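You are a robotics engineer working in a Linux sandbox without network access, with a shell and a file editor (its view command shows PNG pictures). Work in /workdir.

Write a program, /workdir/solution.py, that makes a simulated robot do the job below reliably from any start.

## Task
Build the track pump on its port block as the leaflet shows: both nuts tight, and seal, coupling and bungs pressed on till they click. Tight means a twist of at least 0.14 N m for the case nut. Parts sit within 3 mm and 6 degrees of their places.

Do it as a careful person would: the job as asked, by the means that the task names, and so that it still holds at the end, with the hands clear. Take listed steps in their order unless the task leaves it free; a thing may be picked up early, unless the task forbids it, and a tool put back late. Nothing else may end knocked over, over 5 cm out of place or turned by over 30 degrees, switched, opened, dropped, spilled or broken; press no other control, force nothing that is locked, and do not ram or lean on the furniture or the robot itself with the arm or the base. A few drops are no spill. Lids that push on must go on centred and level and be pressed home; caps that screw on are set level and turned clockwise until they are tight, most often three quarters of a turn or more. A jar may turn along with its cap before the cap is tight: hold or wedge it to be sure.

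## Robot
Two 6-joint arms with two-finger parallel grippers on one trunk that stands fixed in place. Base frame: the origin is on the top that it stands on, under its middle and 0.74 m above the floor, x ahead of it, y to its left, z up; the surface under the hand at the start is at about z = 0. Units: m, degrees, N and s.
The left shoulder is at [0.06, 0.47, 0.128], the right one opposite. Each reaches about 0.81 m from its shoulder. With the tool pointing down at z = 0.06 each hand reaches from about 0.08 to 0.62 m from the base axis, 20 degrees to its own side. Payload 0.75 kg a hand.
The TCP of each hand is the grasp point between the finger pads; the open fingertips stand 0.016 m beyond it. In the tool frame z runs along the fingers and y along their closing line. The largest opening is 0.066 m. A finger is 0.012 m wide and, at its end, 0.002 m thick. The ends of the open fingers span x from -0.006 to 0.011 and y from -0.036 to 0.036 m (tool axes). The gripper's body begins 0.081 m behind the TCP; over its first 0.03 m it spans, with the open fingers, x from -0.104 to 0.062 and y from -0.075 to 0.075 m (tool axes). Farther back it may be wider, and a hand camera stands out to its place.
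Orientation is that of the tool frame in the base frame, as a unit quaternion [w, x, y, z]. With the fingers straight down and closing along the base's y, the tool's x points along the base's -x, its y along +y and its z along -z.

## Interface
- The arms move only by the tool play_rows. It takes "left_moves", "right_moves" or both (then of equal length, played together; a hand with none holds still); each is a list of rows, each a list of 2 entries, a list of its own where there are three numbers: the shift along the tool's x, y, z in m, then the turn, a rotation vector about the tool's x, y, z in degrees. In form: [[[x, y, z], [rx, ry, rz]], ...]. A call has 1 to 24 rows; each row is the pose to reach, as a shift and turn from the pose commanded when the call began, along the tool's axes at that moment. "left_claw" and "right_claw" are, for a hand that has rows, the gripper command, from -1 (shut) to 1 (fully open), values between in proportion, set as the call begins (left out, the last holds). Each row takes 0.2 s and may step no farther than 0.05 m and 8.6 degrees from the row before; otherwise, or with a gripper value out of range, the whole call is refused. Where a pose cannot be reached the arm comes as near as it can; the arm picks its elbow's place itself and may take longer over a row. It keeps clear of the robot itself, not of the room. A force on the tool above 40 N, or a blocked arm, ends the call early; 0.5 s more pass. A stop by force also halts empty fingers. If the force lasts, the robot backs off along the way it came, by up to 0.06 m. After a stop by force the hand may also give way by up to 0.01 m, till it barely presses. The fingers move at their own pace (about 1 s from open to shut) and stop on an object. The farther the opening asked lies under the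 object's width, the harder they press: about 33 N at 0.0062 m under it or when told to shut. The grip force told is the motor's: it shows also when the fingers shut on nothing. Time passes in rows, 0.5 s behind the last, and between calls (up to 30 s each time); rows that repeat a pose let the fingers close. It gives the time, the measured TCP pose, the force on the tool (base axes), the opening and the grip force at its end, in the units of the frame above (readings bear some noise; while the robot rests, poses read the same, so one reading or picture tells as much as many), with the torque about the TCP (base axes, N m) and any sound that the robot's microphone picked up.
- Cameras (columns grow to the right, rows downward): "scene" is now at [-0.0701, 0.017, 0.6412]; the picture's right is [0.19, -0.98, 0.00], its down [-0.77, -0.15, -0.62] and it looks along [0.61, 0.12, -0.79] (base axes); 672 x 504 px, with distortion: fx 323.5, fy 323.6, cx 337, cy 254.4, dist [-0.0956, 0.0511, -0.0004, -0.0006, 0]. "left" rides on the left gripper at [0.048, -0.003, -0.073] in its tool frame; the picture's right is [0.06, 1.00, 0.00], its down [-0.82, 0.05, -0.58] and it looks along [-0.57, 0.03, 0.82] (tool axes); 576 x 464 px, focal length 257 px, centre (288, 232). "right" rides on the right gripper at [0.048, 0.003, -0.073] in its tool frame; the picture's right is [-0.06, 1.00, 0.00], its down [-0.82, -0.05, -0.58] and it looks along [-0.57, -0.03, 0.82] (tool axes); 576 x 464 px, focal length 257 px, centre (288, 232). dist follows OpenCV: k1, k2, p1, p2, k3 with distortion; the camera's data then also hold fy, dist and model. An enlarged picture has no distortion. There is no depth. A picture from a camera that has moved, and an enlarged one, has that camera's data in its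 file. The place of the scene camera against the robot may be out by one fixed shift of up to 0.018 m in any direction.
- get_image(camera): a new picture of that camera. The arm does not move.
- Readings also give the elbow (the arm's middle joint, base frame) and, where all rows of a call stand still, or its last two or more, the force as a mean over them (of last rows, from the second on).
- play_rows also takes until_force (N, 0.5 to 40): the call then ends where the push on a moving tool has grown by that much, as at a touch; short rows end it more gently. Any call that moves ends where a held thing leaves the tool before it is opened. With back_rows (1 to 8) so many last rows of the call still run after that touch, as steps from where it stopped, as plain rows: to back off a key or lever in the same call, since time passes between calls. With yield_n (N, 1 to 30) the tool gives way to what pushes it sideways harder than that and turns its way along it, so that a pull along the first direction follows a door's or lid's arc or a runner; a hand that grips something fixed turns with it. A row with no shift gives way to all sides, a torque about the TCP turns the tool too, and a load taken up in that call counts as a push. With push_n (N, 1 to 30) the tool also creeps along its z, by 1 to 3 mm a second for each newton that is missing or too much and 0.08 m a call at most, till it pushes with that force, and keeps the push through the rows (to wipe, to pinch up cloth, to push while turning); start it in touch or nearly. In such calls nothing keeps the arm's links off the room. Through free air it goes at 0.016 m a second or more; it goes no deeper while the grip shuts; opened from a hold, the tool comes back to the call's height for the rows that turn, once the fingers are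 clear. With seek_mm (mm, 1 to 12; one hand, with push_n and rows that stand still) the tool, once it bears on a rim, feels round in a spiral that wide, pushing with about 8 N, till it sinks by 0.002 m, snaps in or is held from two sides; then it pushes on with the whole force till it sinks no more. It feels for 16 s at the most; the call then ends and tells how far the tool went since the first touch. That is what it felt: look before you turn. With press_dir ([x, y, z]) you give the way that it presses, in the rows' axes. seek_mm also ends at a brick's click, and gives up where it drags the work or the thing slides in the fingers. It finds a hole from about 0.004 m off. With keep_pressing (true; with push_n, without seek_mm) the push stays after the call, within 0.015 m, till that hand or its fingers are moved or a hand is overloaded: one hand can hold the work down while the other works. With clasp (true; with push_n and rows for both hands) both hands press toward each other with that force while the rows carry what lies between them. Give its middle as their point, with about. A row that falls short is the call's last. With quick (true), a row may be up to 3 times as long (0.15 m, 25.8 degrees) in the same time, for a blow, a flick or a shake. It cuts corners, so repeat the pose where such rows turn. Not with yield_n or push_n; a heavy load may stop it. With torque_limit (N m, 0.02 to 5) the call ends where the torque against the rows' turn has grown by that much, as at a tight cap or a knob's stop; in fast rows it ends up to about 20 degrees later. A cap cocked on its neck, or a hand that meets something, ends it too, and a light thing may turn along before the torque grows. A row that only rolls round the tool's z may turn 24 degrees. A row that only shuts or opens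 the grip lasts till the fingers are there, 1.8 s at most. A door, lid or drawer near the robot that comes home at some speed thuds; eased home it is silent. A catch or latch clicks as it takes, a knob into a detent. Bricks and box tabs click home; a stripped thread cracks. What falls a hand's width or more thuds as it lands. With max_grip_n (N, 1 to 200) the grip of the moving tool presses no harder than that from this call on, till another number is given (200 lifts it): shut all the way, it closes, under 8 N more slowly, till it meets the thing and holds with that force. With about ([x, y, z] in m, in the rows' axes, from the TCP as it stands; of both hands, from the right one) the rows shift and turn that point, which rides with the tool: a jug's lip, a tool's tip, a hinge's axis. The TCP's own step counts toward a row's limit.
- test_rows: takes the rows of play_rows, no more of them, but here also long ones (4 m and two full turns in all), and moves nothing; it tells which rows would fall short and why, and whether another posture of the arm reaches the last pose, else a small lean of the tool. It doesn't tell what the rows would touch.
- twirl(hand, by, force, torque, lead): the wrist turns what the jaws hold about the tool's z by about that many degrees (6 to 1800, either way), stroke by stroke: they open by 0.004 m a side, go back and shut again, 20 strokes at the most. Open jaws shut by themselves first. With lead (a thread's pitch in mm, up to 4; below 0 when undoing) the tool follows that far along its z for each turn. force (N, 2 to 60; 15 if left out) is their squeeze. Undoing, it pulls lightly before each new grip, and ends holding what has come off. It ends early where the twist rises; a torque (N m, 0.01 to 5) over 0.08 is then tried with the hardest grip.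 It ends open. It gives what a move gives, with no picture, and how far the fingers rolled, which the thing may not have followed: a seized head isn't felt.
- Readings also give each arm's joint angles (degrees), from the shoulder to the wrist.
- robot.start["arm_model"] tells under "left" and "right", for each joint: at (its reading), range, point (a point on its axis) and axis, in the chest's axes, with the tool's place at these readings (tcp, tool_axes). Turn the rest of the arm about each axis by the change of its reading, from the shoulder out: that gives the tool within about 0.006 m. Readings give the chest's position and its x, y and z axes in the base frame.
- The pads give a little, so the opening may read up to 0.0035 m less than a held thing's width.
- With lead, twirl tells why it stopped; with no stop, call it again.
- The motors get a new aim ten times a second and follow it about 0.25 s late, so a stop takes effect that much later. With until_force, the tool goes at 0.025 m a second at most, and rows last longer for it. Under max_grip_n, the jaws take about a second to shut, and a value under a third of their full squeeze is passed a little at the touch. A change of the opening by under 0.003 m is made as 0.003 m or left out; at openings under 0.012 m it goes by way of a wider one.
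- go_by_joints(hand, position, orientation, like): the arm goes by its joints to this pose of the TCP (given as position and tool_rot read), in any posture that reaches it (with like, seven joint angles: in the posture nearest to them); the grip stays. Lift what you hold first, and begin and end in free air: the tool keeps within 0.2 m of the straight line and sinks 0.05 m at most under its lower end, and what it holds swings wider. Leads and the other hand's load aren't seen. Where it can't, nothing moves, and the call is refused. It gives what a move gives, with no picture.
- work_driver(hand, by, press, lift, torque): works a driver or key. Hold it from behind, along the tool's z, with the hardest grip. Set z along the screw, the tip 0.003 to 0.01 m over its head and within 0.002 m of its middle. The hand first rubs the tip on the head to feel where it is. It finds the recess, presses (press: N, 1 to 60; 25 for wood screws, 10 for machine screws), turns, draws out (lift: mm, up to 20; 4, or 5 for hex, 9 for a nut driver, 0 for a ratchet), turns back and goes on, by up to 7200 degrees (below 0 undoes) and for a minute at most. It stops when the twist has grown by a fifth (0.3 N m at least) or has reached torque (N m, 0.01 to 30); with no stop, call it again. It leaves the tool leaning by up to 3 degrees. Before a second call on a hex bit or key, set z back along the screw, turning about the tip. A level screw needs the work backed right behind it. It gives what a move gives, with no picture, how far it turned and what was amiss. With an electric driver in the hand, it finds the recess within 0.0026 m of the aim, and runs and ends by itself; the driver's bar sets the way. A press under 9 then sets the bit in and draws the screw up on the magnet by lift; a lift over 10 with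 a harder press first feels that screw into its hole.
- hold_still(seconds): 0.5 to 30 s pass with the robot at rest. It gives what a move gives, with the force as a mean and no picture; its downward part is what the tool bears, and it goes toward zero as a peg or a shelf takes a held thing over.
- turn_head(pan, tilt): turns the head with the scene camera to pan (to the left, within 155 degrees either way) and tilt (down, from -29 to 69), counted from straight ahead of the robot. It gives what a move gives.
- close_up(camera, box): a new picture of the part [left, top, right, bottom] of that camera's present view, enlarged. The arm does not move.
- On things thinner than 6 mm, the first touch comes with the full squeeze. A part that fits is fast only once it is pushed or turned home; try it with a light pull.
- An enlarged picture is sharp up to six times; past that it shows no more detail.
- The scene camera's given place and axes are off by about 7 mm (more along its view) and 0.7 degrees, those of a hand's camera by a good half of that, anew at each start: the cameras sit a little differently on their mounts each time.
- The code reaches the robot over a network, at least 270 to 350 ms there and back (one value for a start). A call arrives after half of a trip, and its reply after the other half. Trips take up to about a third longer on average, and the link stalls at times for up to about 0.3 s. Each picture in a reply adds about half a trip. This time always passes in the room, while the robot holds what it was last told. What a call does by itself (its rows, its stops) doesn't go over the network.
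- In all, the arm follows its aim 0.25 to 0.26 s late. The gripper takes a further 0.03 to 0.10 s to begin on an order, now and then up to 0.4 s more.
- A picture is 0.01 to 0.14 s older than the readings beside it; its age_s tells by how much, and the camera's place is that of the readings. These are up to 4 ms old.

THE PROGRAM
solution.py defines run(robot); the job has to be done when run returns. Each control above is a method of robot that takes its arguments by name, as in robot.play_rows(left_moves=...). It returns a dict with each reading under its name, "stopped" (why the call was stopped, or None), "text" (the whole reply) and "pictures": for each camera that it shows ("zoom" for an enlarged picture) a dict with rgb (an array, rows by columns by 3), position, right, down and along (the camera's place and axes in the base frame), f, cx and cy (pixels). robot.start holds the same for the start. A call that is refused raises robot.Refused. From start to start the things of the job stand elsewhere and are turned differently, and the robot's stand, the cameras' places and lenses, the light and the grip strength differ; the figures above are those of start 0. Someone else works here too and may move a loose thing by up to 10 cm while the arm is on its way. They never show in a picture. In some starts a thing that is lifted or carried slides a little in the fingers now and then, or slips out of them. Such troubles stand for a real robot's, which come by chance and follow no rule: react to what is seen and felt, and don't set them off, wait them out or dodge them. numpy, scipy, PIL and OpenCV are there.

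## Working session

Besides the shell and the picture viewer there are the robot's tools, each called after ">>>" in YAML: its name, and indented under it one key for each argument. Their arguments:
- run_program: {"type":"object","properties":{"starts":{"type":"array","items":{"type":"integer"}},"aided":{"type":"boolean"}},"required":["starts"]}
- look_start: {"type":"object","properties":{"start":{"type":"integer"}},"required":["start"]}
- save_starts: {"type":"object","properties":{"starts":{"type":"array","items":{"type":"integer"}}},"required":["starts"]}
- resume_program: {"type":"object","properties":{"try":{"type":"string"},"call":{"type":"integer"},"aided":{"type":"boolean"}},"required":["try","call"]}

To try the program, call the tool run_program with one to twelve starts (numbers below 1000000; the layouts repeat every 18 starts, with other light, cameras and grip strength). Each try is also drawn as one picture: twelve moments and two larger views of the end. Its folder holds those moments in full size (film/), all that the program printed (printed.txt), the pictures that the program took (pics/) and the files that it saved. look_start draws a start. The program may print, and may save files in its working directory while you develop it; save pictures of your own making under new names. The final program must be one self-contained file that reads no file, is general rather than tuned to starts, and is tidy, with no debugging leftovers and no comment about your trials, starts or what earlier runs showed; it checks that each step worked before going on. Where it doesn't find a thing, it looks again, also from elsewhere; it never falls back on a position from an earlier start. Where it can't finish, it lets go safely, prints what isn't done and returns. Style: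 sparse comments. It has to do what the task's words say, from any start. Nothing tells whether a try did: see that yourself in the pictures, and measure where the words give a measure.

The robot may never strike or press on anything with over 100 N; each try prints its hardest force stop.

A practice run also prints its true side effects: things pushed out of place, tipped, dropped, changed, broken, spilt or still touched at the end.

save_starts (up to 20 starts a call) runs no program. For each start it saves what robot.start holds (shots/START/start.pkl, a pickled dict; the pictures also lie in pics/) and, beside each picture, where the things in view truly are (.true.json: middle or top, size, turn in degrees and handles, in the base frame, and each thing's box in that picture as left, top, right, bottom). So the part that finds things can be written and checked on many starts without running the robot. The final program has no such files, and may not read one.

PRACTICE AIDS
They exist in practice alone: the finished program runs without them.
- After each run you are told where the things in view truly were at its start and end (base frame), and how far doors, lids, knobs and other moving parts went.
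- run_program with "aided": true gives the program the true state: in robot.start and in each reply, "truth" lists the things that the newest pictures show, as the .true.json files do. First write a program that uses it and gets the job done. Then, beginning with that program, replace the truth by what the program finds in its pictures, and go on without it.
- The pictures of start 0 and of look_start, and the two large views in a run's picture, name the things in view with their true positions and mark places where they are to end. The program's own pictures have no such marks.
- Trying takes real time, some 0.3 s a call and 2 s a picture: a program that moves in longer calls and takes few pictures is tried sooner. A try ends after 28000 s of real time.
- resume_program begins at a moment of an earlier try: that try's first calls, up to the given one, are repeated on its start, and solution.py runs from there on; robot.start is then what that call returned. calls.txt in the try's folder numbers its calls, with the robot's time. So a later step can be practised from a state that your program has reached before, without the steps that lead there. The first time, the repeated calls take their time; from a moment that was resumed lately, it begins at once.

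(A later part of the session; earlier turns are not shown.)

```bash
cd /workdir && cat src/i_hands.py src/g_room.py
```

```text
# ---------------------------------------------------------------- grasps

FINGERTIP = np.array([2.3, 0.0, 16.0])
# For each part: its width in the fingers, how far below its top the fingertips reach, and its weight in newtons.
GRIPS = {PLATE: (58, 4, 0), BARREL: (58, 20, 5), PISTON: (12, 10, 0), SHAFT: (15, 20, 2), BEARING: (56, 9, 2),
         CASE: (42, 16, 4), NUT: (13, 5, 0), SEAL: (30, 8, 0), COUPLING: (34, 22, 0), BUNG: (24, 11, 0)}
BALANCED_SHAFT = 58
LEANS = (0, 5, 10, -10, 15, 20, -20, 25, 30, -30, 40, -40, 50)
SIDE_LEANS = (50, -50, 60, -60, 70, -70)
CROSS_LEANS = (90, 75, 105, 60, 120, 45, 135)


def hand_turn(azimuth, lean):
    return rot_z(azimuth) @ rot_y(-lean) @ DOWN


def lowest_tip(tool):
    """The point of the shut fingers' ends that touches a level face first."""
    return FINGERTIP - [np.clip(tool[2, 0] * 100, -5, 5), 0, 0]


def grasp(part, azimuth, lean, deeper=0):
    """The tool's pose in the frame of the part that it holds."""
    width, depth, _ = GRIPS[part.shape]
    depth = deeper + (BALANCED_SHAFT if part.shape is SHAFT and part.lies else depth)
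    pad = min(depth, 10) / 2
    height = part.shape.height - depth + pad * np.cos(np.radians(lean)) + 5 * abs(np.sin(np.radians(lean)))
    grip = pose(UP * height, hand_turn(azimuth, lean)) @ pose(UP * pad - FINGERTIP * [part.shape is not NUT, 1, 1])
    tool = part.pose @ grip
    lowest = apply(tool, lowest_tip(tool))[2] - abs(tool[2, 1]) * (width / 2 + 3)
    return inverse(part.pose) @ raised(tool, max(0, part.corners[:, 2].min() + 1 - lowest))


def posture_cost(arm, tool, rise, weight=0):
    joints, lifted = arm.calibration.joints(tool), arm.calibration.joints(raised(tool, rise))
    margin = min(joint_margin(joints), joint_margin(lifted))
    if margin < 0:
        return np.inf
    stretch = 0.3 * max(0, 55 + 3 * weight - lifted[2]) + 1.5 * max(0, 31 - min(joints[2], lifted[2]))
    return 0.5 * max(0, 12 - margin) + stretch + (abs(joints[5]) + abs(joints[3])) / 60


def crowding(arm, tool, opening, obstacles):
    points = hand_points(tool, opening)
    room = min(clearance(points, obstacles, 8.0), link_clearance(arm, arm.calibration.joints(tool), obstacles),
               points[:, 2].min() + 7)
    return 1.5 * (8 - room) + 6 * max(0, 2 - room)


def best_opening(arm, tool, width, obstacles):
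    """The cost of taking a part of this width, and the opening for it."""
    openings = {gap: min(width + gap, FULL_OPENING) for gap in (14, 7)}
    return min((crowding(arm, tool, opening, obstacles) + (14 - gap) / 2, opening) for gap, opening in openings.items())


Plan = collections.namedtuple("Plan", "cost part arm grip opening goal", defaults=[None] * 5)


def plan_grasp(part, goal, rise, arms, leans, obstacles, keyed=False, best=Plan(np.inf)):
    """The best arm and grasp that suit both the part's place and its goal, which it may reach turned unless keyed."""
    width, _, weight = GRIPS[part.shape]
    azimuths = range(30, 360, 60) if part.shape is NUT else range(0, 360, 15)

    @functools.cache
    def crowding_at_goal(arm, azimuth, lean, turned):
        return crowding(arm, goal @ pose(R=rot_z(turned - azimuth)) @ grasp(part, azimuth, lean), width + 4, obstacles)

    for lean, arm in itertools.product(leans, arms):
        base = abs(lean) / 4 + norm(part.place - SHOULDER[arm.side]) / 400
        if base >= best.cost:
            continue
        grips = {azimuth: grasp(part, azimuth, lean) for azimuth in azimuths}
        starts = sorted((base + posture_cost(arm, part.pose @ grip, 25, weight), azimuth) for azimuth, grip in grips.items()
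                        if abs((part.pose @ grip)[2, 1]) < 0.15)
        if not starts:
            continue
        first = starts[0][1]
        ends = sorted((posture_cost(arm, goal @ pose(R=rot_z(turned - first)) @ grips[first], rise), turned)
                      for turned in range(0, 360, 15))
        for cost, azimuth in starts:
            if cost + ends[0][0] >= best.cost:
                break
            crowded, opening = best_opening(arm, part.pose @ grips[azimuth], width, obstacles)
            cost += crowded
            for more, turned in ends:
                if cost + more < best.cost and not (keyed and abs(wrap(turned - azimuth, part.shape.period)) > 1):
                    total = cost + more + crowding_at_goal(arm, first, lean, turned)
                    if total < best.cost:
                        best = Plan(total, part, arm, grips[azimuth], opening, goal @ pose(R=rot_z(turned - azimuth)))
    return best


def plan_carry(part, goals, arm, obstacles, best):
    """The best plan to take a lying part across its axis, and to lay it down at one of the goals."""
    width, _, weight = GRIPS[part.shape]
    depths = {PISTON: (16, 0, 30), SHAFT: (18, 0, 36)}.get(part.shape, (0,))
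    for lean, way, deeper, azimuth in itertools.product(CROSS_LEANS, (1, -1), depths, range(0, 360, 15)):
        grip = grasp(part, azimuth, way * lean, deeper)
        tool = part.pose @ grip
        cost = 20 + abs(lean - 90) / 8 + 40 * abs(tool[2, 1]) + posture_cost(arm, tool, 25, weight)
        if abs(tool[2, 1]) < 0.3 and tool[2, 2] < 0 and cost < best.cost:
            crowded, opening = best_opening(arm, tool, width, obstacles)
            for goal in goals:
                total = cost + crowded + posture_cost(arm, goal @ grip, 25, weight)
                total += total < best.cost and crowding(arm, goal @ grip, width + 7, obstacles)
                if total < best.cost:
                    best = Plan(total, part, arm, grip, opening, goal)
    return best


def swing(part, tool, share):
    """Tool poses that tip a lying part up about the rim of its foot; the tool itself turns by a share of the angle."""
    hinge = pose(part.place * [1, 1, 0], rot_z(bearing(part.pose[:3, 2])))
    pad = apply(tool, FINGERTIP - UP * 5)
    tips = [[hinge @ pose(R=rot_y(-turn)) @ inverse(hinge) for turn in (angle, angle * share)] for angle in range(0, 91, 10)]
    return [pose(apply(tip, pad) - apply(turn, pad)) @ turn @ tool for tip, turn in tips]


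def plan_swing(part, arms, obstacles):
    """The best plan to swing a lying part up, and the share of the turn that the tool takes."""
    width, _, weight = GRIPS[part.shape]
    best, best_share = Plan(np.inf), 0
    for share, lean, arm, azimuth in itertools.product((0.5, 0.25, 0), SIDE_LEANS, arms, range(0, 360, 5)):
        grip = grasp(part, azimuth, lean)
        if abs((part.pose @ grip)[2, 1]) < 0.045:
            path = swing(part, part.pose @ grip, share)[::3]
            cost = sum(posture_cost(arm, tool, 25, weight) for tool in path) / 2 + 4 * (0.5 - share)
            if cost < best.cost:
                cost += sum(crowding(arm, tool, width + 12, obstacles) for tool in path)
                if cost < best.cost:
                    best, best_share = Plan(cost, part, arm, grip, width + 12), share
    return best, best_share


def at_height(T, z):
    return raised(T, z - T[2, 3])


class Hold:
    """A part in the fingers; grip is its pose in the tool's frame."""

    def __init__(self, arm, part):
        grip = inverse(arm.tool) @ part.pose
        self.arm, self.shape, self.opening = arm, part.shape, arm.opening
        self.grip = pose(grip[:3, 3] * [1, 0, 1], rot_onto(grip[:3, 2], grip[:3, 2] * [1, 0, 1]) @ grip[:3, :3])

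    @property
    def thing(self):
        return Thing(self.shape, self.arm.tool @ self.grip)

    @property
    def lost(self):
        return not -3.5 < self.arm.opening - GRIPS[self.shape][0] < 2.5

    def check(self):
        if self.lost:
            raise Trouble("the %s is not in the fingers" % self.shape.name)

    def tool_for(self, T):
        return T @ inverse(self.grip)

    def look(self):
        """Measures how the part sits in the fingers."""
        view = self.arm.look(self.thing.corners, 14)
        tool = self.arm.calibration.tool(view.joints)
        start, frame = tool @ self.grip, tool @ pose(FINGERTIP - UP * 4, rot_onto(UP, -self.grip[:3, 2]))
        keyed, scale = self.shape.period > 0, view.pixels_per_mm(frame[:3, 3])
        spread = [0.2, 3, 3 if keyed else 0.5, 2, 0.5, 2]
        fit = Fit(view, self.shape, start, frame, spread, 0.3 * scale)
        for turn, shift, step in ((6, 3, 0.5), (21, 8, 1.0)):
            if fit.support < 0.7:
                starts = [twisted(start, frame, np.r_[0, swing, spin, 0, 0, 0])
                          for swing in span(turn, turn / 7 + 1) for spin in span(2 * shift * keyed, 4 * step)]
                twists = grid([0], [0], [0], span(shift, step), span(1, step), span(shift * 1.3, step * 1.5))
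                found, _ = search(view, self.shape, starts, frame, twists, step)
                other = Fit(view, self.shape, found, frame, spread, 1.2 * step * scale)
                fit = other if other.support > max(fit.support + 0.08 * step, 0.55) else fit
        self.grip = inverse(tool) @ fit.pose
        return fit

    def has_slid(self):
        grip = self.grip
        slid = self.look().support > 0.55 and norm(self.grip[:3, 3] - grip[:3, 3]) > 1.2
        self.grip = self.grip if slid else grip
        return slid

    def settle(self, T):
        self.arm.settle(self.tool_for(T), self.grip[:3, 3])
        self.check()

    def lower(self, T, most):
        left = self.arm.lower(self.tool_for(T), self.grip[:3, 3], most)
        self.check()
        return left


# ---------------------------------------------------------------- keeping clear

POST = Shape("camera post", [drum(56, 0, 20), Solid(spokes(12) * 44, spokes(12) * 30 + [-140, 0, 560])])
ARM_FOOT = Shape("arm foot", [drum(112, 0, 25), drum(62, 0, 150), box((-200, 0), (-55, 55), (0, 75))])


def hand_points(tool, opening):
    return np.vstack([apply(tool, PALM.skin)] + [apply(f.pose, f.shape.skin) for f in fingers_at(tool, opening)])


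def clearance(points, obstacles, limit):
    low, high = points.min(0) - limit, points.max(0) + limit
    near = [thing for thing in obstacles if np.all(thing.place - thing.shape.extent < high)
            and np.all(thing.place + thing.shape.extent > low)]
    return min([limit] + [thing.gap(points, limit) for thing in near])


def link_clearance(arm, joints, obstacles):
    q = joints + arm.calibration.offsets
    elbow = SHOULDER[arm.side] + rot_z(q[0]) @ rot_y(q[1]) @ UPPER_ARM
    wrist = apply(arm.calibration.tool(joints), [0, 0, -HAND])
    spine = np.vstack([np.linspace(SHOULDER[arm.side], elbow, 12)[5:], np.linspace(elbow, wrist, 16)])
    return min(clearance(spine, obstacles, 80.0), spine[:, 2].min()) - 40


def in_stairs(start, end):
    """Stretched out, the friction of shoulder and elbow together passes for a large force; so they move in turn."""
    bend = min(end[2], 72) - start[2]
    lift = min(start[1] - end[1], 0.7 * bend + 3)
    if bend < 1 or lift < 1:
        return [end]
    lifted = start + [0, -lift, 0, 0, min(lift, JOINT_HIGH[4] - start[4]), 0]
    return [lifted] * 3 + [lifted + [0, 0, bend, 0, -bend, 0]] * 2 + [end]


def route(arm, goal, obstacles, opening, load=None, gently=False):
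    """Joint positions that lead over everything to the goal; load is the held thing, placed in the tool's frame."""
    points = hand_points(np.eye(4), opening)[::3]
    if load is not None:
        points = np.vstack([points, apply(load.pose, load.shape.skin[::2])])

    def room_at(joints):
        moved = apply(arm.calibration.tool(joints), points)
        return min(clearance(moved, obstacles, 25.0), moved[:, 2].min(), link_clearance(arm, joints, obstacles))

    def over(joints, height):
        tool = arm.calibration.tool(joints)
        rise = max(height - apply(tool, points)[:, 2].min(), 0)
        inward = unit((SHOULDER[arm.side] - tool[:3, 3]) * [1, 1, 0])
        steps = []
        for share in (0.33, 0.67, 1.0):
            place = tool[:3, 3] + UP * rise * share
            options = (arm.calibration.joints(pose(place + inward * max(k - 10, 0) * 10, rot(np.cross(UP, inward) * min(k, 10) * 3)
                                                   @ tool[:3, :3])) for k in range(50))
            steps.append(next((q for q in options if joint_margin(q) > min(10, joint_margin(joints) - 1)
                               and q[2] > min(50, joints[2] + 6 * share * (rise > 0) - 1)), joints))
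        return steps

    ends = [(end, arm.calibration.tool(end)[:3, 3], room_at(end)) for end in (arm.joints, goal)]
    best, best_room = None, -np.inf
    for height in (0, 70, 105, 140, 175, 215, 260):
        waypoints = [arm.joints] + over(arm.joints, height) + over(goal, height)[::-1] + [goal]
        waypoints = [b for a, b in zip([np.inf] + waypoints, waypoints) if np.abs(b - a).max() > 1e-3]
        if gently:
            waypoints = waypoints[:1] + [q for a, b in zip(waypoints, waypoints[1:]) for q in in_stairs(a, b)]
        spare = np.inf
        for joints in (q for a, b in zip(waypoints, waypoints[1:]) for q in arm.rows_between(a, b, 20.0)):
            place = arm.calibration.tool(joints)[:3, 3]
            wanted = min([18.0] + [room - 2 + 0.15 * norm(place - end) for _, end, room in ends])
            spare = min(spare, room_at(joints) - wanted)
            if spare < best_room:
                break
        if spare > best_room:
            best, best_room = waypoints[1:] or [goal], spare
        if spare >= 0:
            break
    if best_room < -8:
        raise Trouble("no free way for the %s arm" % arm.side)
    return best
```

```bash
cd /workdir && ls tools runs | tr '\n' ' '; echo; cat tools/events.py; cat tools/calls.py; cat tools/falls.py | head -40; cat exp/full.py | head -80
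```

```text
runs: 002_start1 003_start1 004_start1 005_start1 006_start1 006_start13 006_start2 006_start4 007_start1 008_start1 009_start1 010_start1 011_start1 012_start1 013_start1 014_start1 015_start1 016_start1 017_start1 018_start1 019_start1 020_start1 021_start1 022_start1 023_start1 024_start1 025_start1 026_start1 027_start1 028_start1 029_start1 030_start18 030_start19 030_start20 030_start21 030_start22 030_start23 030_start24 030_start25 030_start26 030_start27 030_start28 030_start29 031_start20 031_start25 032_start18 032_start20 032_start21 032_start25 033_start18 033_start20 033_start21 033_start25 034_start30 034_start31 034_start32 034_start33 034_start34 034_start35 034_start36 034_start37 034_start38 034_start39 034_start40 034_start41 035_start38 036_start38 037_start42 037_start46 037_start48 037_start49 038_start46 039_start50 039_start51 039_start53 039_start54 040_start3 040_start7 041_start7 042_start7 043_start52 043_start55 043_start57 043_start58 044_start61 044_start62 044_start63 044_start65 045_start62 046_start61 047_start65 048_start100 048_start101 048_start102 048_start103 049_start104 049_start105 049_start106 049_start107 050_start62 051_start108 051_start109 051_start110 051_start111 052_start61 053_start61 054_start112 054_start113 054_start114 054_start115  tools: ba0.py ba1.py base0.py base1.py build.py calls.py coup.py det0.py det1.py det2.py det3.py dev.py dry.py ends.py err0.py err1.py err2.py events.py falls.py fric.py fric0.py fric1.py fric2.py fric3.py grips.py harness.py kin0.py lay.py mont.py nuts.py plan0.py refit.py reghold.py reloc.py replay.py resurvey.py show2.py showfits.py showmov.py slides.py stiff.py surv.py tr.sh vis0.py wander.py 
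import sys,glob,re,json
from PIL import Image,ImageDraw
rows=[]
for r in sys.argv[1:]:
    d=glob.glob('/workdir/runs/'+r)[0]
    P=sorted(glob.glob(d+'/pics/*.png'),key=lambda f:int(f.split('/')[-1].split('_')[0]))
    def scene(f):
        j=json.load(open(f[:-3]+'json'));return (j.get('position') or j.get('camera',{}).get('position'))[2]>0.55
    kinds=''.join('s' if scene(f) else '.' for f in P)
    for m in list(re.finditer('s{8,}',kinds))[1:]: rows.append((r,P[m.start()-4:m.start()]+P[m.end():m.end()+2]))
M=Image.new('RGB',(230*6,190*max(len(rows),1)))
for i,(r,fs) in enumerate(rows):
    for j,f in enumerate(fs):
        M.paste(Image.open(f).convert('RGB').resize((230,190)),(230*j,190*i));ImageDraw.Draw(M).text((230*j+3,190*i+3),'%s %s'%(r[-3:],f.split('/')[-1][:-4]),fill=(255,255,0))
M.save('/workdir/tmp/m1.png')
exec(open('/workdir/tools/dev.py').read())
run,a,b=rundir(sys.argv[1]),int(sys.argv[2]),int(sys.argv[3])
st=sorted(glob.glob(run+'/state_*.pkl'),key=os.path.getmtime);job=loads(open(st[0] if st else sys.argv[4],'rb').read())[1]
np.set_printoptions(precision=1);aim={}
for _a in job.arms: _a.sounds=[]
for n,name,kw,r in pickle.load(open(run+'/log.pkl','rb')):
    for arm in job.arms:
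        k=arm.side
        if name=='go_by_joints' and kw['hand']==k:
            w,x,y,z=kw['orientation'];aim[k]=pose(np.array(kw['position'])*1000,Rotation.from_quat([x,y,z,w]).as_matrix())
        if k+'_moves' in kw:
            arm.read(r);sh,w=kw[k+'_moves'][-1]
            if k in aim: aim[k]=aim[k]@pose(np.array(sh)*1000,rot(w))
            q=solve_joints(k,aim[k]) if k in aim else None
            if a<=n<=b: print(n,k[0],len(kw[k+'_moves']),'tip',apply(arm.tool,FINGERTIP)-job.block.place,'q',arm.joints.round(0).astype(int),'aim-q',q-arm.joints if q is not None else '','F',np.round(r[k+'_ft_force']).astype(int),'w %.1f'%arm.opening,'m %.2f'%arm.twist,(r['stopped'] or '')[:30])
            if r['stopped']: aim[k]=forward(k,arm.joints)
__name__='x';exec(open('/workdir/tools/plan0.py').read())
ORDER=[PLATE,BARREL,PISTON,SHAFT,BEARING,CASE,NUT,SEAL,COUPLING,BUNG]
RAD={PISTON:6,BUNG:12,COUPLING:17,SHAFT:7.5,BARREL:29,CASE:37}
def scene(s,shape,rng,k=0):
    job=world(s);B=job.block.place;own=[p for p in job.loose if p.shape is shape];src=own[k%len(own)]
    job.loose=[p for p in job.loose if ORDER.index(p.shape)>ORDER.index(shape)]
    for sh in ORDER[:ORDER.index(shape)]:
        if sh in (PISTON,NUT): continue
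        t=Thing(FILLED_BARREL[6] if sh is BARREL else sh,pose(B+UP*SEATINGS[sh].home,rot_z(90)));job.fixed.append(t);job.built[sh]=t
    for _ in range(200):
        mid=src.place*[1,1,0]+np.r_[rng.normal(0,12+shape.height/3,2),0]
        t=Thing(shape,pose(mid,rot_z(rng.uniform(0,360)))@lying(shape,RAD[shape]))
        if clearance(apply(t.pose,shape.skin),job.obstacles(),20)>0: break
    job.loose.append(t);return job,t
def show(p): return 'none' if p.part is None else '%s%.0f%s'%(p.arm.side[0],p.cost,'L' if p.goal is not None and tilt_of(p.goal)>45 else '')
def pick(s,p): o.append(show(p));s.loose.remove(p.part);s.held=p.part.shape;C.append(p.cost)
def set_down(s,g): s.loose.append(Thing(s.held,g))
Workplace.pick=pick;Workplace.set_down=set_down
def attempt(job,shape):
    global o,C
    o=[];C=[0];B=job.block.place
    try: job.fetch(shape,pose(B+{BUNG:PORTS[0]*[1,1,0],PISTON:BORES[0]}.get(shape,0)+UP*SEATINGS[shape].held,rot_z(-90)));return max(C)
    except Trouble as e: o.append('FAIL');return 999
if sys.argv[1:] and sys.argv[1] in globals():
    shape=globals()[sys.argv[1]];N=int(sys.argv[2]);rng=np.random.default_rng(5);costs=[];t0=time.time();bad=[];n=[]
    for k in range(N):
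        job,t=scene(k%18,shape,rng,k//18+k);c=attempt(job,shape);costs.append(c);n.append(len(o))
        if c>45: m=(t.place+t.top)/2;bad.append('%d:(%.0f,%.0f)d%.0f a%.0f %s'%(k%18,*m[:2],min(norm((m-SHOULDER[x])[:2]) for x in SIDES),bearing(t.pose[:3,2]),'>'.join(o)))
    c=np.array(costs);print(shape.name,'fail %d/%d'%((c>900).sum(),N),'quartiles',np.percentile(c,[25,50,75,90]).round(),'picks',np.bincount(n),'%.0fs'%(time.time()-t0));print('; '.join(bad[:24]))
```

```bash
cd /workdir && cat src/f_arm.py
```

```text
# ---------------------------------------------------------------- moving an arm

class Trouble(Exception):
    """A step did not work out."""


FULL_OPENING = 66.0
JOINT_LOW = np.array([-170.0, -75, 19, -165, 8, -168])
JOINT_HIGH = np.array([170.0, 66, 168, 165, 121, 168])
SWAYING = np.array([True, False, False, True, False, True])
JOINT_STIFFNESS = np.radians([80.0, 250, 235, 45, 110, 45])


def joint_margin(joints):
    return -90.0 if joints is None else float(np.minimum(joints - JOINT_LOW, JOINT_HIGH - joints).min())


def sag(joints):
    return np.array([0, 0.75 + np.sin(np.radians(joints[1] + 11.2)), 0.42, 0, 0, 0])


def friction(joints):
    return np.array([0.13, 0.5 + 0.55 * abs(np.sin(np.radians(joints[1] + 11.2))), 0.52, 0.25, 0.2, 0.18])


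class Camera:
    def __init__(self, robot, name):
        picture = robot.start["pictures"][name]
        self.robot, self.name = robot, name
        self.size = np.array(picture["rgb"].shape[1::-1])
        self.focal, self.centre = picture["f"], np.array([picture["cx"], picture["cy"]])
        self.bend = picture.get("dist", [0, 0])

    def pixels(self, camera_pose, points):
        local = apply(inverse(camera_pose), points)
        flat = local[:, :2] / np.maximum(local[:, 2:], 1.0)
        r2 = np.minimum((flat ** 2).sum(1, keepdims=True), 2.0)
        return flat * (1 + self.bend[0] * r2 + self.bend[1] * r2 ** 2) * self.focal + self.centre

    def whole(self):
        return View(self.robot.get_image(camera=self.name)["pictures"][self.name])

    def zoom(self, middle, half):
        middle = np.clip(middle, half, self.size - half)
        area = [int(round(v)) for v in (*(middle - half), *(middle + half))]
        return View(self.robot.close_up(camera=self.name, box=area)["pictures"]["zoom"])

    def enlarged(self, camera_pose, points, border):
        pixels = np.clip(self.pixels(camera_pose, points), 0, self.size)
        low, high = pixels.min(0) - border, pixels.max(0) + border
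        return self.zoom((low + high) / 2, self.size / 2 * np.clip(((high - low) / self.size).max(), 1 / 6, 0.98))

    def tiles(self, camera_pose, area, times):
        """A wide picture, then enlarged ones that cover an area of the table."""
        pixels = np.clip(self.pixels(camera_pose, grid(*[np.linspace(*ends, 9) for ends in area], [0])), 0, self.size)
        half = self.size / 2 / times
        middles = [np.linspace(low + h, high - h, int((high - low) / h / 2.01) + 1)
                   for low, high, h in zip(pixels.min(0), pixels.max(0), half)]
        return [self.zoom(self.size / 2, self.size * 0.49)] + [self.zoom(middle, half * 1.06) for middle in grid(*middles)]


class Arm:
    """Poses are true ones; joints are as the motors read them; the aim is what the motors are told."""

    def __init__(self, robot, side, sounds):
        self.robot, self.side, self.sounds = robot, side, sounds
        self.camera, self.calibration = Camera(robot, side), Calibration(side)
        self.trims, self.bias = np.zeros((2, 6)), np.zeros(6)
        self.load, self.push = 0.0, 0.0
        self.read(robot.start)
        self.aim = self.joints - sag(self.joints)

    def read(self, reply):
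        w, x, y, z = reply[self.side + "_tool_rot"]
        told = pose(np.array(reply[self.side + "_position"]) * 1000, Rotation.from_quat([x, y, z, w]).as_matrix())
        self.joints, self.angles = solve_joints(self.side, told), list(reply[self.side + "_joint angles"])
        if self.joints is None:
            self.joints = np.delete(self.angles, 2) * JOINT_SIGN[self.side]
        self.opening = reply[self.side + "_width"] * 1000
        self.twist = reply[self.side + "_moment"][2]
        self.sounds.append(str(reply.get("heard")))
        self.stopped = reply.get("stopped") or ("out of reach" if "out of reach" in reply.get("text", "") else None)

    @property
    def tool(self):
        return self.calibration.tool(self.joints)

    @property
    def clicked(self):
        """A pop is a click undone."""
        heard = " ".join(self.sounds)
        return heard.count("snap") + heard.count("click") > heard.count("pop")

    def look(self, points=None, border=10):
        if points is None:
            return self.placed(self.camera.whole())
        return self.placed(self.camera.enlarged(self.calibration.camera(self.joints), points, border))

    def scan(self, area):
        return [self.placed(view) for view in self.camera.tiles(self.calibration.camera(self.joints), area, 2)]

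    def placed(self, view):
        view.joints = solve_joints(self.side, view.told @ inverse(CAMERA_MOUNT[self.side]))
        view.joints = self.joints if view.joints is None else view.joints
        view.pose = self.calibration.camera(view.joints)
        view.blockers = fingers_at(self.calibration.tool(view.joints), self.opening)
        return view

    def play(self, aims, opening=None, **options):
        """Returns False if the robot did not go through all rows."""
        if opening is not None:
            options[self.side + "_claw"] = float(np.clip(opening / FULL_OPENING * 2 - 1, -1, 1))
        for first in range(0, len(aims), 24):
            back = inverse(forward(self.side, self.aim))
            steps = [back @ forward(self.side, aim) for aim in aims[first:first + 24]]
            options[self.side + "_moves"] = [[(T[:3, 3] / 1000).tolist(), rot_vector(T[:3, :3]).tolist()] for T in steps]
            self.read(self.robot.play_rows(**options))
            self.aim = aims[first:first + 24][-1]
            if self.stopped:
                self.take_up(self.joints + self.lead(self.joints, np.zeros(6)))
                return False
        return True

    def rows_between(self, start, end, pace):
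        """Joint positions from start to end, at most pace apart at the TCP."""
        for count in itertools.count(1):
            path = np.linspace(start, end, count + 1)
            poses = [forward(self.side, joints) for joints in path]
            steps = [inverse(a) @ b for a, b in zip(poses, poses[1:])]
            if all(norm(T[:3, 3]) <= pace and np.trace(T[:3, :3]) > 2.98 for T in steps):
                return list(path[1:])

    def motion(self, joints, point):
        """The shift of a point of the tool for one degree of each joint."""
        J = jacobian(self.side, joints + self.calibration.offsets)
        return J[:3] + np.radians(np.cross(J[3:].T, self.calibration.tool(joints)[:3, :3] @ point).T)

    def lead(self, joints, step, force=np.zeros(3), point=np.zeros(3)):
        """How far the aim must lie from joints that arrive by this step and exert this force."""
        way = np.clip(step / 0.15, -1, 1)
        lead = way * friction(joints) - sag(joints) + (self.trims[0] * (1 + way) + self.trims[1] * (1 - way)) / 2
        if self.load or force.any():
            lead += np.degrees(self.motion(joints, point).T @ (force + UP * self.load)) / 1000 / JOINT_STIFFNESS
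        return lead + self.bias * (1 - np.abs(way))

    def follow(self, waypoints, pace=30.0, hold=0, learning=0.3):
        aims, path = [self.aim], [self.joints]
        for joints in waypoints:
            near = len(path) > 1 and 0 < np.abs(joints - path[-1]).max() < 3
            step = (joints - path[-2 if near else -1])
            step = np.where((np.abs(step) < 0.4) & SWAYING, 0, step)
            aims += self.rows_between(aims[-1], joints + self.lead(joints, step), pace)
            path.append(joints)
        done = self.play(aims[1:] + aims[-1:] * hold)
        if done:
            miss = np.clip(path[-1] - self.joints, -1, 1)
            self.trims += learning * miss * [step > 0.5, step < -0.5]
            self.bias = np.clip(self.bias + learning * miss, -0.25, 0.25) * SWAYING * (step == 0)
        return done

    def joints_for(self, tool):
        joints = self.calibration.joints(tool)
        if joint_margin(joints) < -5:
            raise Trouble("the %s arm cannot reach there" % self.side)
        return joints

    def line_to(self, tool, point, pace):
        """Joint positions along a straight line; the shoulder sticks in small moves, so elbow and wrist make them."""
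        count = int(norm(tool[:3, 3] - self.tool[:3, 3]) / pace) + 1
        path = [self.joints_for(blend(self.tool, tool, k / count)) for k in range(1, count + 1)]
        if max(abs(joints[1] - self.joints[1]) for joints in path) < 0.5:
            motion = self.motion(path[-1], point)
            elbow, wrist = np.clip(np.linalg.lstsq(motion[:, [2, 4]], -motion[:, 1], rcond=None)[0], -3, 3)
            path = [joints + np.array([0, 1, elbow, 0, wrist, 0]) * (self.joints[1] - joints[1]) for joints in path]
        return path

    def slide(self, tool, point=np.zeros(3), pace=8.0, hold=1, learning=0.0):
        return self.follow(self.line_to(tool, point, pace), 45, hold, learning)

    def miss(self, tool, point):
        return apply(self.tool, point) - apply(tool, point)

    def settle(self, tool, point, tolerance=0.8, tries=3):
        """Comes down onto a pose in sweeps, since the joints stick in small steps."""
        for attempt in range(tries):
            self.slide(raised(tool, 11), point, 6, int(attempt == 0), 0.6 * (attempt == 0))
            self.slide(tool, point, 5, 1, 0.6)
            miss = self.miss(tool, point)
            if norm(miss[:2]) < tolerance * (1 + 0.3 * attempt) and abs(miss[2]) < 2:
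                break

    def press(self, tool, point, force, pace=5.0):
        """Goes straight down toward a pose, and bears with about this force on what stops a point of the tool there."""
        path = self.line_to(tool, point, pace)
        aim = path[-1] + self.lead(path[-1], (path[-1] - self.joints) * ~SWAYING, -UP * force, point)
        start = self.aim - self.joints
        aims = [self.aim]
        for k, joints in enumerate(path):
            share = min((k + 1) / min(len(path), 2), 1)
            aims += self.rows_between(aims[-1], joints + start * (1 - share) + (aim - path[-1]) * share, 7)
        return self.play(aims[1:] + aims[-1:])

    def lower(self, tool, point, most, to_click=False):
        """Goes down to a pose, pushing harder wherever it sticks; returns the height that is left."""
        force, stride, miss = 0, 6, self.miss(tool, point)
        self.push = 0
        while force <= most and miss[2] > (-5 if to_click else 1) and not (to_click and self.clicked):
            self.push = force
            through = self.press(raised(tool, max(miss[2] - stride, -1.5)), point, force)
            before, miss = miss, self.miss(tool, point)
            way = before[2] - miss[2]
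            if not through or norm(miss[:2]) > 4.5:
                break
            if way < 0.4 * stride:
                force, stride = force + 4, 4
            elif way > 0.75 * stride:
                force, stride = max(force - 4 * (way > stride + 2), 0), min(2 * stride, 12 if force < 8 else 8)
        return miss[2]

    def above(self, tool, height):
        """The pose raised by this height, or by as much as the arm reaches."""
        poses = [raised(tool, rise) for rise in np.linspace(height, 0, 20)]
        return next((T for T in poses if joint_margin(self.calibration.joints(T)) > 0), tool)

    def ease_off(self):
        self.press(self.tool, np.zeros(3), 0)

    def roll(self, by, force=0, **options):
        """Turns the last joint alone, while the others rest or bear down with this force."""
        rest = self.joints + self.lead(self.joints, np.zeros(6), -UP * force) - self.bias
        return self.play([rest + np.eye(6)[5] * turn for turn in np.linspace(0, by, int(abs(by) / 23) + 2)], **options)

    def set_opening(self, opening, rows=3):
        self.play([self.aim] * rows, opening)

    def take_up(self, joints):
        """Sets the motors' aim outright; at the start and after a stop it is not known exactly."""
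        T = forward(self.side, joints)
        x, y, z, w = Rotation.from_matrix(T[:3, :3]).as_quat().tolist()
        self.aim = joints
        for _ in range(3):
            with contextlib.suppress(self.robot.Refused):
                self.read(self.robot.go_by_joints(hand=self.side, position=(T[:3, 3] / 1000).tolist(),
                                                  orientation=[w, x, y, z], like=self.angles))
            if not self.stopped:
                break
```

```bash
cd /workdir && cat src/b_solids.py src/d_vision.py; cat tools/build.py
```

```text
# ---------------------------------------------------------------- solids and their edges

def grid(*ranges):
    return np.array(list(itertools.product(*ranges)), float)


def spokes(count, first=0.0):
    angles = np.radians(first) + np.arange(count) * 2 * np.pi / count
    return np.c_[np.cos(angles), np.sin(angles), np.zeros(count)]


class Solid:
    """A convex body."""

    def __init__(self, *point_sets):
        points = np.vstack(point_sets)
        hull = ConvexHull(points)
        self.corners, self.faces = points[hull.vertices], points[hull.simplices]
        self.planes = np.unique(hull.equations.round(4), axis=0)
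        self.low, self.high = points.min(0), points.max(0)

    def gaps(self, points):
        return (points @ self.planes[:, :3].T + self.planes[:, 3]).max(1)

    def gap(self, points, limit):
        near = points[np.all((points > self.low - limit) & (points < self.high + limit), axis=1)]
        return min(self.gaps(near).min(), limit) if len(near) else limit

    def hides(self, points, eye, margin):
        height = points @ self.planes[:, :3].T + self.planes[:, 3] - margin
        slope = (eye - points) @ self.planes[:, :3].T + 1e-9
        enter = np.where(slope < 0, -height / slope, 0).max(1)
        leave = np.where(slope > 0, -height / slope, 1).min(1)
        return enter < leave

    def skin(self, spacing):
        points = []
        for a, b, c in self.faces:
            count = int(max(norm(b - a), norm(c - a), norm(c - b)) / spacing * 1.5) + 1
            shares = grid(range(count + 1), range(count + 1))
            points.append(a + shares[shares.sum(1) <= count] @ [b - a, c - a] / count)
        points = np.vstack([self.corners] + points)
        keep = np.unique(np.round(points / spacing), axis=0, return_index=True)[1]
        return np.vstack([self.corners, points[keep]])


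def box(x, y, z):
    return Solid(grid(x, y, z))


def drum(radius, bottom, top, x=0.0, y=0.0):
    return Solid(*[spokes(20) * radius + [x, y, z] for z in (bottom, top)])


# The change of colour on crossing an edge along its normal.
ANY = np.zeros(3)
LIGHTER = np.ones(3) / 3
DARKER = -LIGHTER
OFF_BRASS = np.array([-0.7, -0.1, 0.5])
OFF_RED = np.array([-0.6, 0.5, 0.1])


def edge(points, tangents, normals, change):
    """One row for each sample: point, tangent, normal, change of colour."""
    return np.hstack([np.broadcast_to(part, points.shape) for part in (points, tangents, normals, change)])


def circle(radius, z, change, x=0.0, y=0.0):
    out = spokes(int(np.clip(radius * 4, 20, 64)))
    return edge(out * radius + [x, y, z], np.cross(UP, out), out, change)


def line(start, end, normal, change, fewest=4):
    start, end = np.array(start, float), np.array(end, float)
    count = int(np.clip(norm(end - start) / 1.5, fewest, 24))
    shares = (np.arange(count) + 0.5)[:, None] / count
    return edge(start + shares * (end - start), unit(end - start), normal, change)


def outline(corners, change):
    """The edges of a level polygon whose corners run anticlockwise."""
    return np.vstack([line(a + (b - a) * 0.1, b + (a - b) * 0.1, unit(np.cross(b - a, UP)), change)
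                      for a, b in zip(corners, np.roll(corners, -1, axis=0))])


def flanks(eye, radius, bottom, top, change, x=0.0, y=0.0):
    """The two lines that bound an upright cylinder as seen from the eye."""
    sight = np.array([eye[0] - x, eye[1] - y, 0.0])
    if norm(sight) < radius * 1.2:
        return np.zeros((0, 12))
    turn = np.degrees(np.arccos(radius / norm(sight)))
    outs = [rot_z(way * turn) @ unit(sight) for way in (1, -1)]
    return np.vstack([line(out * radius + [x, y, bottom], out * radius + [x, y, top], out, change) for out in outs])


def silhouette(solid, eye):
    rays = (solid.corners - eye) @ rot_onto(UP, solid.corners.mean(0) - eye)
    corners = solid.corners[ConvexHull(rays[:, :2] / rays[:, 2:]).vertices]
    return np.vstack([line(a, b, unit(np.cross(b - a, eye - a)), ANY, 1) for a, b in zip(corners, np.roll(corners, -1, axis=0))])


def facing(edges, eye):
    level = (eye - edges[:, :3]) * [1, 1, 0]
    return (level * edges[:, 6:9]).sum(1) / np.linalg.norm(eye - edges[:, :3], axis=1)


def near_side(edges, eye):
    return edges[facing(edges, eye) > 0.02]


def far_side(edges, eye):
    return edges[facing(edges, eye) < -0.02]


class Thing:
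    """A shape at a place."""

    def __init__(self, shape, T):
        self.shape, self.pose = shape, T

    @property
    def place(self):
        return self.pose[:3, 3]

    @property
    def top(self):
        return apply(self.pose, UP * self.shape.height)

    @property
    def lies(self):
        return tilt_of(self.pose) > 35

    @property
    def corners(self):
        return apply(self.pose, np.vstack([solid.corners for solid in self.shape.solids]))

    def hides(self, points, eye, margin):
        back = inverse(self.pose)
        points, eye = apply(back, points), apply(back, eye)
        return np.any([solid.hides(points, eye, margin) for solid in self.shape.solids], axis=0)

    def gap(self, points, limit):
        points = apply(inverse(self.pose), points)
        return min(solid.gap(points, limit) for solid in self.shape.solids)


class Shape:
    """Solids with an origin at the middle of their foot; period is the turn after which they look the same."""

    def __init__(self, name, solids, edges=None, period=0.0):
        self.name, self.solids, self.edges, self.period = name, solids, edges, period
        self.height = max(solid.high[2] for solid in solids)
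        self.radius = max(np.linalg.norm(solid.corners[:, :2], axis=1).max() for solid in solids)
        self.extent = np.hypot(self.radius, self.height)

    def exposes(self, points, eye):
        """Which of its own points are in sight; the rims of holes lie a little inside the solids."""
        margins = [np.clip(solid.gaps(points) - 0.3, -1.9, -0.45)[:, None] for solid in self.solids]
        return ~np.any([solid.hides(points, eye, margin) for solid, margin in zip(self.solids, margins)], axis=0)

    def skin(self):
        return np.vstack([solid.skin(5.0) for solid in self.solids])


# ---------------------------------------------------------------- pictures and edge fitting

class View:
    """A picture without distortion, and the place of its camera."""

    def __init__(self, picture):
        self.rgb = picture["rgb"]
        self.image = cv2.GaussianBlur(self.rgb.astype(np.float32), (0, 0), 0.7)
        self.size = np.array(self.rgb.shape[1::-1])
        self.focal, self.centre = picture["f"], np.array([picture["cx"], picture["cy"]]) - 0.5
        axes = np.array([picture["right"], picture["down"], picture["along"]]).T
        self.told = pose(np.array(picture["position"]) * 1000, Rotation.from_matrix(axes).as_matrix())
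        self.pose = self.told
        self.blockers = []
        self.slope_cache = {}

    @property
    def eye(self):
        return self.pose[:3, 3]

    def project(self, points):
        local = apply(inverse(self.pose), points)
        return local[..., :2] / np.maximum(local[..., 2:], 1.0) * self.focal + self.centre

    def pixels_per_mm(self, point):
        return self.focal / max((point - self.eye) @ self.pose[:3, 2], 1.0)

    def on_level(self, pixel, z):
        ray = self.pose[:3, :3] @ np.r_[(np.asarray(pixel) - self.centre) / self.focal, 1]
        return self.eye + ray * (z - self.eye[2]) / ray[2]

    def shows(self, points, border=4):
        pixels = self.project(points)
        seen = np.all((pixels > border) & (pixels < self.size - 1 - border), axis=-1)
        for blocker in self.blockers:
            seen &= ~blocker.hides(points, self.eye, 1.0)
        return seen

    def colours(self, points):
        return sample(self.image, self.project(points)[None])[0]

    def slopes(self, blur):
        """The picture's gradient, scaled so that all clear edges count about the same."""
        blur = round(max(blur, 0.8), 1)
        if blur not in self.slope_cache:
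            smooth = cv2.GaussianBlur(self.image, (0, 0), blur)
            dx, dy = [cv2.Sobel(smooth, cv2.CV_32F, *way) * (blur / 8) for way in ((1, 0), (0, 1))]
            strength = np.sqrt((dx ** 2 + dy ** 2).mean(2, keepdims=True)) + 1.0 + 0.03 * smooth.mean(2, keepdims=True)
            self.slope_cache[blur] = dx / strength, dy / strength
        return self.slope_cache[blur]


def sample(image, pixels, mode=cv2.INTER_LINEAR):
    pixels = pixels.astype(np.float32)
    return cv2.remap(image, pixels[..., 0], pixels[..., 1], mode, borderMode=cv2.BORDER_REPLICATE)


def edge_response(step, change):
    """How well steps of colour, one row for each edge sample, agree with the expected change."""
    signed = np.einsum("nkc,nc->nk", step, change)
    return np.where(change.any(1)[:, None], signed, np.sqrt((step ** 2).mean(2)) * 0.8)


class Trace:
    """The visible edge samples of a thing in a picture; on its side a thing is lit otherwise, and only its hues hold."""

    def __init__(self, view, thing):
        eye = apply(inverse(thing.pose), view.eye)
        edges = thing.shape.edges(eye)
        if thing.lies:
            edges = np.vstack([edges] + [silhouette(solid, eye) for solid in thing.shape.solids])
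            edges[:, 9:] = np.round(edges[:, 9:] - edges[:, 9:].mean(1, keepdims=True), 2)
        points = apply(thing.pose, edges[:, :3])
        exposed = thing.shape.exposes(edges[:, :3], eye)
        keep = exposed & view.shows(points)
        self.share = keep.sum() / max(exposed.sum(), 1)
        self.view, self.points, self.change = view, points[keep], edges[keep, 9:]
        self.pixels = view.project(self.points)
        along, out = [view.project(self.points + edges[keep, k:k + 3] @ thing.pose[:3, :3].T * 0.01) - self.pixels
                      for k in (3, 6)]
        across = np.c_[along[:, 1], -along[:, 0]] / (np.linalg.norm(along, axis=1, keepdims=True) + 1e-12)
        self.normals = across * np.where((across * out).sum(1) < 0, -1, 1)[:, None]

    def motion(self, frame):
        """Pixel shifts of the samples for each of the six small twists in the given frame."""
        moves = [frame @ twist_pose(step) @ inverse(frame) for step in np.eye(6) * 0.01]
        return np.stack([self.view.project(apply(move, self.points)) - self.pixels for move in moves], axis=2) / 0.01

    def scores(self, shifts, blur):
        pixels = self.pixels[:, None] + shifts
        dx, dy = [sample(slope, pixels) for slope in self.view.slopes(blur)]
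        step = dx * self.normals[:, None, :1] + dy * self.normals[:, None, 1:]
        return edge_response(step, self.change).sum(0) / (len(pixels) + 5)

    def offsets(self, reach):
        """Distance along each normal to the best edge of the picture, and that edge's strength."""
        steps = np.arange(-reach - 1.5, reach + 1.51, 0.5)
        along = np.c_[-self.normals[:, 1], self.normals[:, 0]]
        profile = sum(sample(self.view.image, (self.pixels + k * along)[:, None] + self.normals[:, None] * steps[:, None],
                             cv2.INTER_CUBIC) for k in (-1, 0, 1)) / 3
        response, steps = edge_response(profile[:, 3:] - profile[:, :-3], self.change), steps[2:-2] + 0.25
        steps = np.r_[steps[0] - 0.5, steps]
        inner = response[:, 1:-1]
        peaks = (inner >= response[:, 2:]) & (inner > response[:, :-2]) & (inner > 0)
        merit = peaks * np.sqrt(np.abs(inner)) * np.exp(-(steps[1:-1] / reach) ** 2)
        rows, best = np.arange(len(merit)), merit.argmax(1) + 1
        before, peak, after = [response[rows, best + k] for k in (-1, 0, 1)]
        fine = np.clip(0.5 * (before - after) / (before - 2 * peak + after - 1e-9), -1, 1)
        return steps[best] + 0.5 * fine, peak * (merit.max(1) > 0)


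def twisted(T, frame, twist):
    return frame @ twist_pose(twist) @ inverse(frame) @ T


def search(view, shape, starts, frame, twists, step):
    """The best of the start poses, each moved by each twist, with its score; step is the twists' spacing."""
    best, best_score = starts[0], -1.0
    for T in starts:
        trace = Trace(view, Thing(shape, T))
        if len(trace.points) < 8:
            continue
        blur = 0.6 * step * view.pixels_per_mm(trace.points.mean(0))
        motion = trace.motion(frame)
        for part in np.array_split(twists, len(twists) // 4000 + 1):
            scores = trace.scores(np.einsum("nak,mk->nma", motion, part), blur)
            if scores.max() > best_score:
                best, best_score = twisted(T, frame, part[scores.argmax()]), scores.max()
    return best, best_score


class Fit:
    """Pulls a shape onto the edges of a picture; spread tells how far each twist in the frame may be from zero."""

    def __init__(self, view, shape, T, frame, spread, reach, prior=None):
        prior = T if prior is None else prior
        stiffness = np.diag(1 / np.asarray(spread, float) ** 2)
        self.pose, self.support, self.count, self.share, self.information = T, 0.0, 0, 0.0, np.zeros((6, 6))
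        for reach in np.maximum(reach * np.array([1.0, 0.7, 0.45, 0.3, 0.2]), 2.0):
            trace = Trace(view, Thing(shape, self.pose))
            if len(trace.points) < 8:
                return
            offsets, strength = trace.offsets(reach)
            slopes = np.einsum("nak,na->nk", trace.motion(frame), trace.normals)
            scatter = np.hypot(0.12 * reach + 0.25, 0.15 * view.pixels_per_mm(trace.points.mean(0)))
            trust = np.clip((strength - 3) / 15, 0, 1) / scatter ** 2
            drift, twist = small_twist(inverse(frame) @ self.pose @ inverse(prior) @ frame), np.zeros(6)
            for scale in np.array([1.0, 0.5, 0.3, 0.2, 0.2]) * reach:
                weights = trust / (1 + ((offsets - slopes @ twist) / scale) ** 2) ** 2
                self.information = slopes.T @ (slopes * weights[:, None])
                twist = np.linalg.solve(self.information + stiffness, slopes.T @ (weights * offsets) - stiffness @ drift)
            self.pose = twisted(self.pose, frame, twist)
        self.share, self.count = trace.share, len(offsets)
        matched = (np.abs(offsets - slopes @ twist) < max(scatter, 1.0)) & (strength > 3)
        self.support = float(np.average(matched, weights=np.where(trace.change.any(1), 1.0, 0.4)))
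import sys,glob,base64,zlib
src=''.join(open(f).read() for f in sorted(glob.glob('/workdir/src/[a-z]_*.py')))
if len(sys.argv)>1:
    src=src.replace('\ndef run(robot):','\ndef final_run(robot):')
    st=base64.b64encode(zlib.compress(open(sys.argv[2],'rb').read())).decode() if len(sys.argv)>2 else ''
    src+=open('/workdir/tools/harness.py').read()+'\nSTATE=%r\n'%st+open('/workdir/exp/common.py').read()+open(sys.argv[1]).read()
open('/workdir/solution.py','w').write(src);compile(src,'solution.py','exec');print(len(src.split('\n')),'lines')
```

```bash
cd /workdir && python3 tools/events.py '054_start11[245]' '054_start114' '054_start115' ; ls runs/054_start115/pics/*.png | wc -l; sed -n 60,84p runs/054_start115/calls.txt | cut -c1-150; cat exp/common.py | head -70; cat exp/u9.py; cat exp/fallen.py
```

```text
102
60 128.1 s play_rows
61 130.5 s play_rows
62 132.6 s play_rows
63 134.1 s play_rows
64 140.3 s play_rows
65 142.8 s play_rows
66 144.7 s play_rows
67 148.2 s play_rows
68 148.6 s close_up
69 150.6 s play_rows
70 152.3 s play_rows
71 153.8 s play_rows
72 156.1 s play_rows
73 158.1 s play_rows
74 158.5 s close_up
75 162.4 s play_rows
76 163.5 s go_by_joints
77 164.9 s play_rows
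78 167.4 s play_rows
79 169.4 s play_rows
80 171.2 s play_rows
81 173.9 s play_rows
82 174.3 s close_up
83 180.4 s play_rows
84 180.8 s close_up
NAME={PLATE:'plate',BARREL:'barrel',PISTON:'piston',SHAFT:'shaft',BEARING:'bearing',CASE:'case',SEAL:'seal',COUPLING:'coupling',NUT:'nut',BUNG:'bung'}
def short(shape): return shape.name.split()[-1]
def tr(shape,near):
    T=true_of({'shaft':'pump shaft','seal':'shaft seal','case':'pump case'}.get(short(shape),short(shape)),near-SHIFT)
    return 'true %s z%s yaw%d tilt%d'%(T[0][0]+SHIFT[:2]-near[:2],T[0][1],T[0][2],T[0][3]) if T and norm(T[0][0]-near[:2])<150 else ''
SHIFT=np.zeros(3)
def safe(f,/,*a,**k):
    try: return f(*a,**k) if f else None
    except Exception as e: LINES.append('logging failed: %r'%e)
def wrap_method(cls,name,after=None,before=None):
    f=getattr(cls,name)
    def g(self,*a,**k):
        x=safe(before,self,*a,**k)
        r=f(self,*a,**k)
        safe(after,self,r,x,*a,**k)
        return r
    setattr(cls,name,g)
_T=Trouble.__init__
def _t(self,*a): _T(self,*a);say('TROUBLE',*a)
Trouble.__init__=_t
def _stock(self,r,x,finder): say('stock',' '.join('%s%s(%d,%d)'%(short(t.shape)[:3],'L'*(tilt_of(t.pose)>45),*t.place[:2]) for t in self.loose[x:]),'missing',{short(k):v for k,v in self.missing().items()})
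wrap_method(Workplace,'take_stock',_stock,lambda s,f:len(s.loose))
def _block(self,r,x):
    say('block',self.block.place,'%.2f'%bearing(self.block.pose[:3,0]))
    SHIFT[:2]=self.block.place[:2]-np.round(self.block.place[:2]/50)*50
wrap_method(Workplace,'find_block',_block)
wrap_method(Workplace,'calibrate',lambda s,r,x,arm:say('cal',arm.side,len(arm.calibration.sightings),arm.calibration.errors.round(1),np.array([small_twist(b@arm.calibration.camera(q)@T) for q,T,b,w in arm.calibration.sightings]).std(0)))
wrap_method(Calibration,'add_touch',before=lambda s,q,p,h:say('touch %.1f'%(apply(s.tool(q),p)[2]-h)))
wrap_method(Workplace,'locate',lambda s,f,x,arm,t,*a:say('  locate',short(t.shape),f.count,'%.2f'%f.support,f.pose[:3,3]-t.place,'yaw %.1f'%wrap(bearing(f.pose[:3,1])-bearing(t.pose[:3,1])),tr(t.shape,f.pose[:3,3])))
wrap_method(Workplace,'take_hold',before=lambda s,p,*a:say('PICK',short(p.part.shape),p.part.place,p.arm.side,'lean %d cost %.1f'%(round(angle_between(p.grip[:3,2],-UP)),p.cost),p.opening))
wrap_method(Workplace,'touching_pose',lambda s,r,x,*a:say('  touch with',r[0].side,round(angle_between(r[1][:3,2],-UP))))
wrap_method(Workplace,'set_down',before=lambda s,g:say('RELAY to',g[:3,3]))
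wrap_method(Pump,'look_at_seat',lambda s,r,x,*a:say('SEAT',s.entered and s.entered.place))
wrap_method(Hold,'look',lambda s,f,x:say('  in hand %.1f'%s.arm.opening,f.count,'%.2f'%f.support,small_twist(s.grip@inverse(x))[[1]],s.grip[:3,3]-x[:3,3],tr(s.shape,s.thing.place),'z %.1f'%s.thing.place[2]),lambda s:s.grip)
wrap_method(Hold,'settle',lambda s,f,x,T:say('  settled in',REC.n-x,s.thing.place-T[:3,3]),lambda s,T:REC.n)
wrap_method(Arm,'lower',lambda s,r,x,tool,point,*a,**k:say('  lower to %.1f in'%apply(tool,point)[2],REC.n-x,s.miss(tool,point),'fz',REC.log[-1][3].get(s.side+'_ft_force',[0]*3)[2],'w %.1f'%s.opening,'CLICK'*s.clicked),lambda s,*a,**k:REC.n)
TW=[]
wrap_method(Arm,'roll',lambda s,r,x,by,**k:TW.append('%d:%d'%(round(by),round(s.twist*100))) if by>0 else (say('  stroke',' '.join(TW),'w %.1f'%s.opening),TW.clear()))
wrap_method(Pump,'screw',lambda s,r,x,*a:(say('  stroke',' '.join(TW)),TW.clear()))
def _fitted(self,r,x,shape,base,place):
    self.done=getattr(self,'done',0)+1;checkpoint(self,'%d'%self.done)
wrap_method(Pump,"fit",_fitted)
wrap_method(Workplace,'prepare',lambda s,r,x:checkpoint(s,'0'))
_init=Pump.__init__
def resume(job):
    if not hasattr(job,'sounds'):
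        job.sounds=[]
        for a in job.arms: a.sounds=job.sounds;a.read(REC.start)
        for a in job.arms: a.take_up(a.joints+a.lead(a.joints,np.zeros(6)))
    SHIFT[:2]=job.block.place[:2]-np.round(job.block.place[:2]/50)*50
    steps=Pump.steps;n=getattr(job,'done',0)
    Pump.steps=lambda s:itertools.islice(steps(s),n,UNTIL);Pump.prepare=lambda s:None
    Pump.__new__=lambda c,r:job;Pump.__init__=lambda s,r:None
UNTIL=None
def experiment(robot,job):
    if job: resume(job)
    final_run(robot);say('END cpu %.0f'%time.process_time())
UNTIL=9
def experiment(robot, job):
    SHIFT[:2]=job.block.place[:2]-np.round(job.block.place[:2]/50)*50
    job.disturbed = {CASE, SHAFT, COUPLING, BUNG, PISTON}; job.hold = None; job.survey()
    for shape, base, place in job.steps():
        if shape not in (PISTON, BEARING, NUT):
            try: job.fit(shape, base, place)
            except Trouble: job.let_go()
    job.park(*job.arms); say('END', {short(k): v for k, v in job.wanted.items() if v})
```

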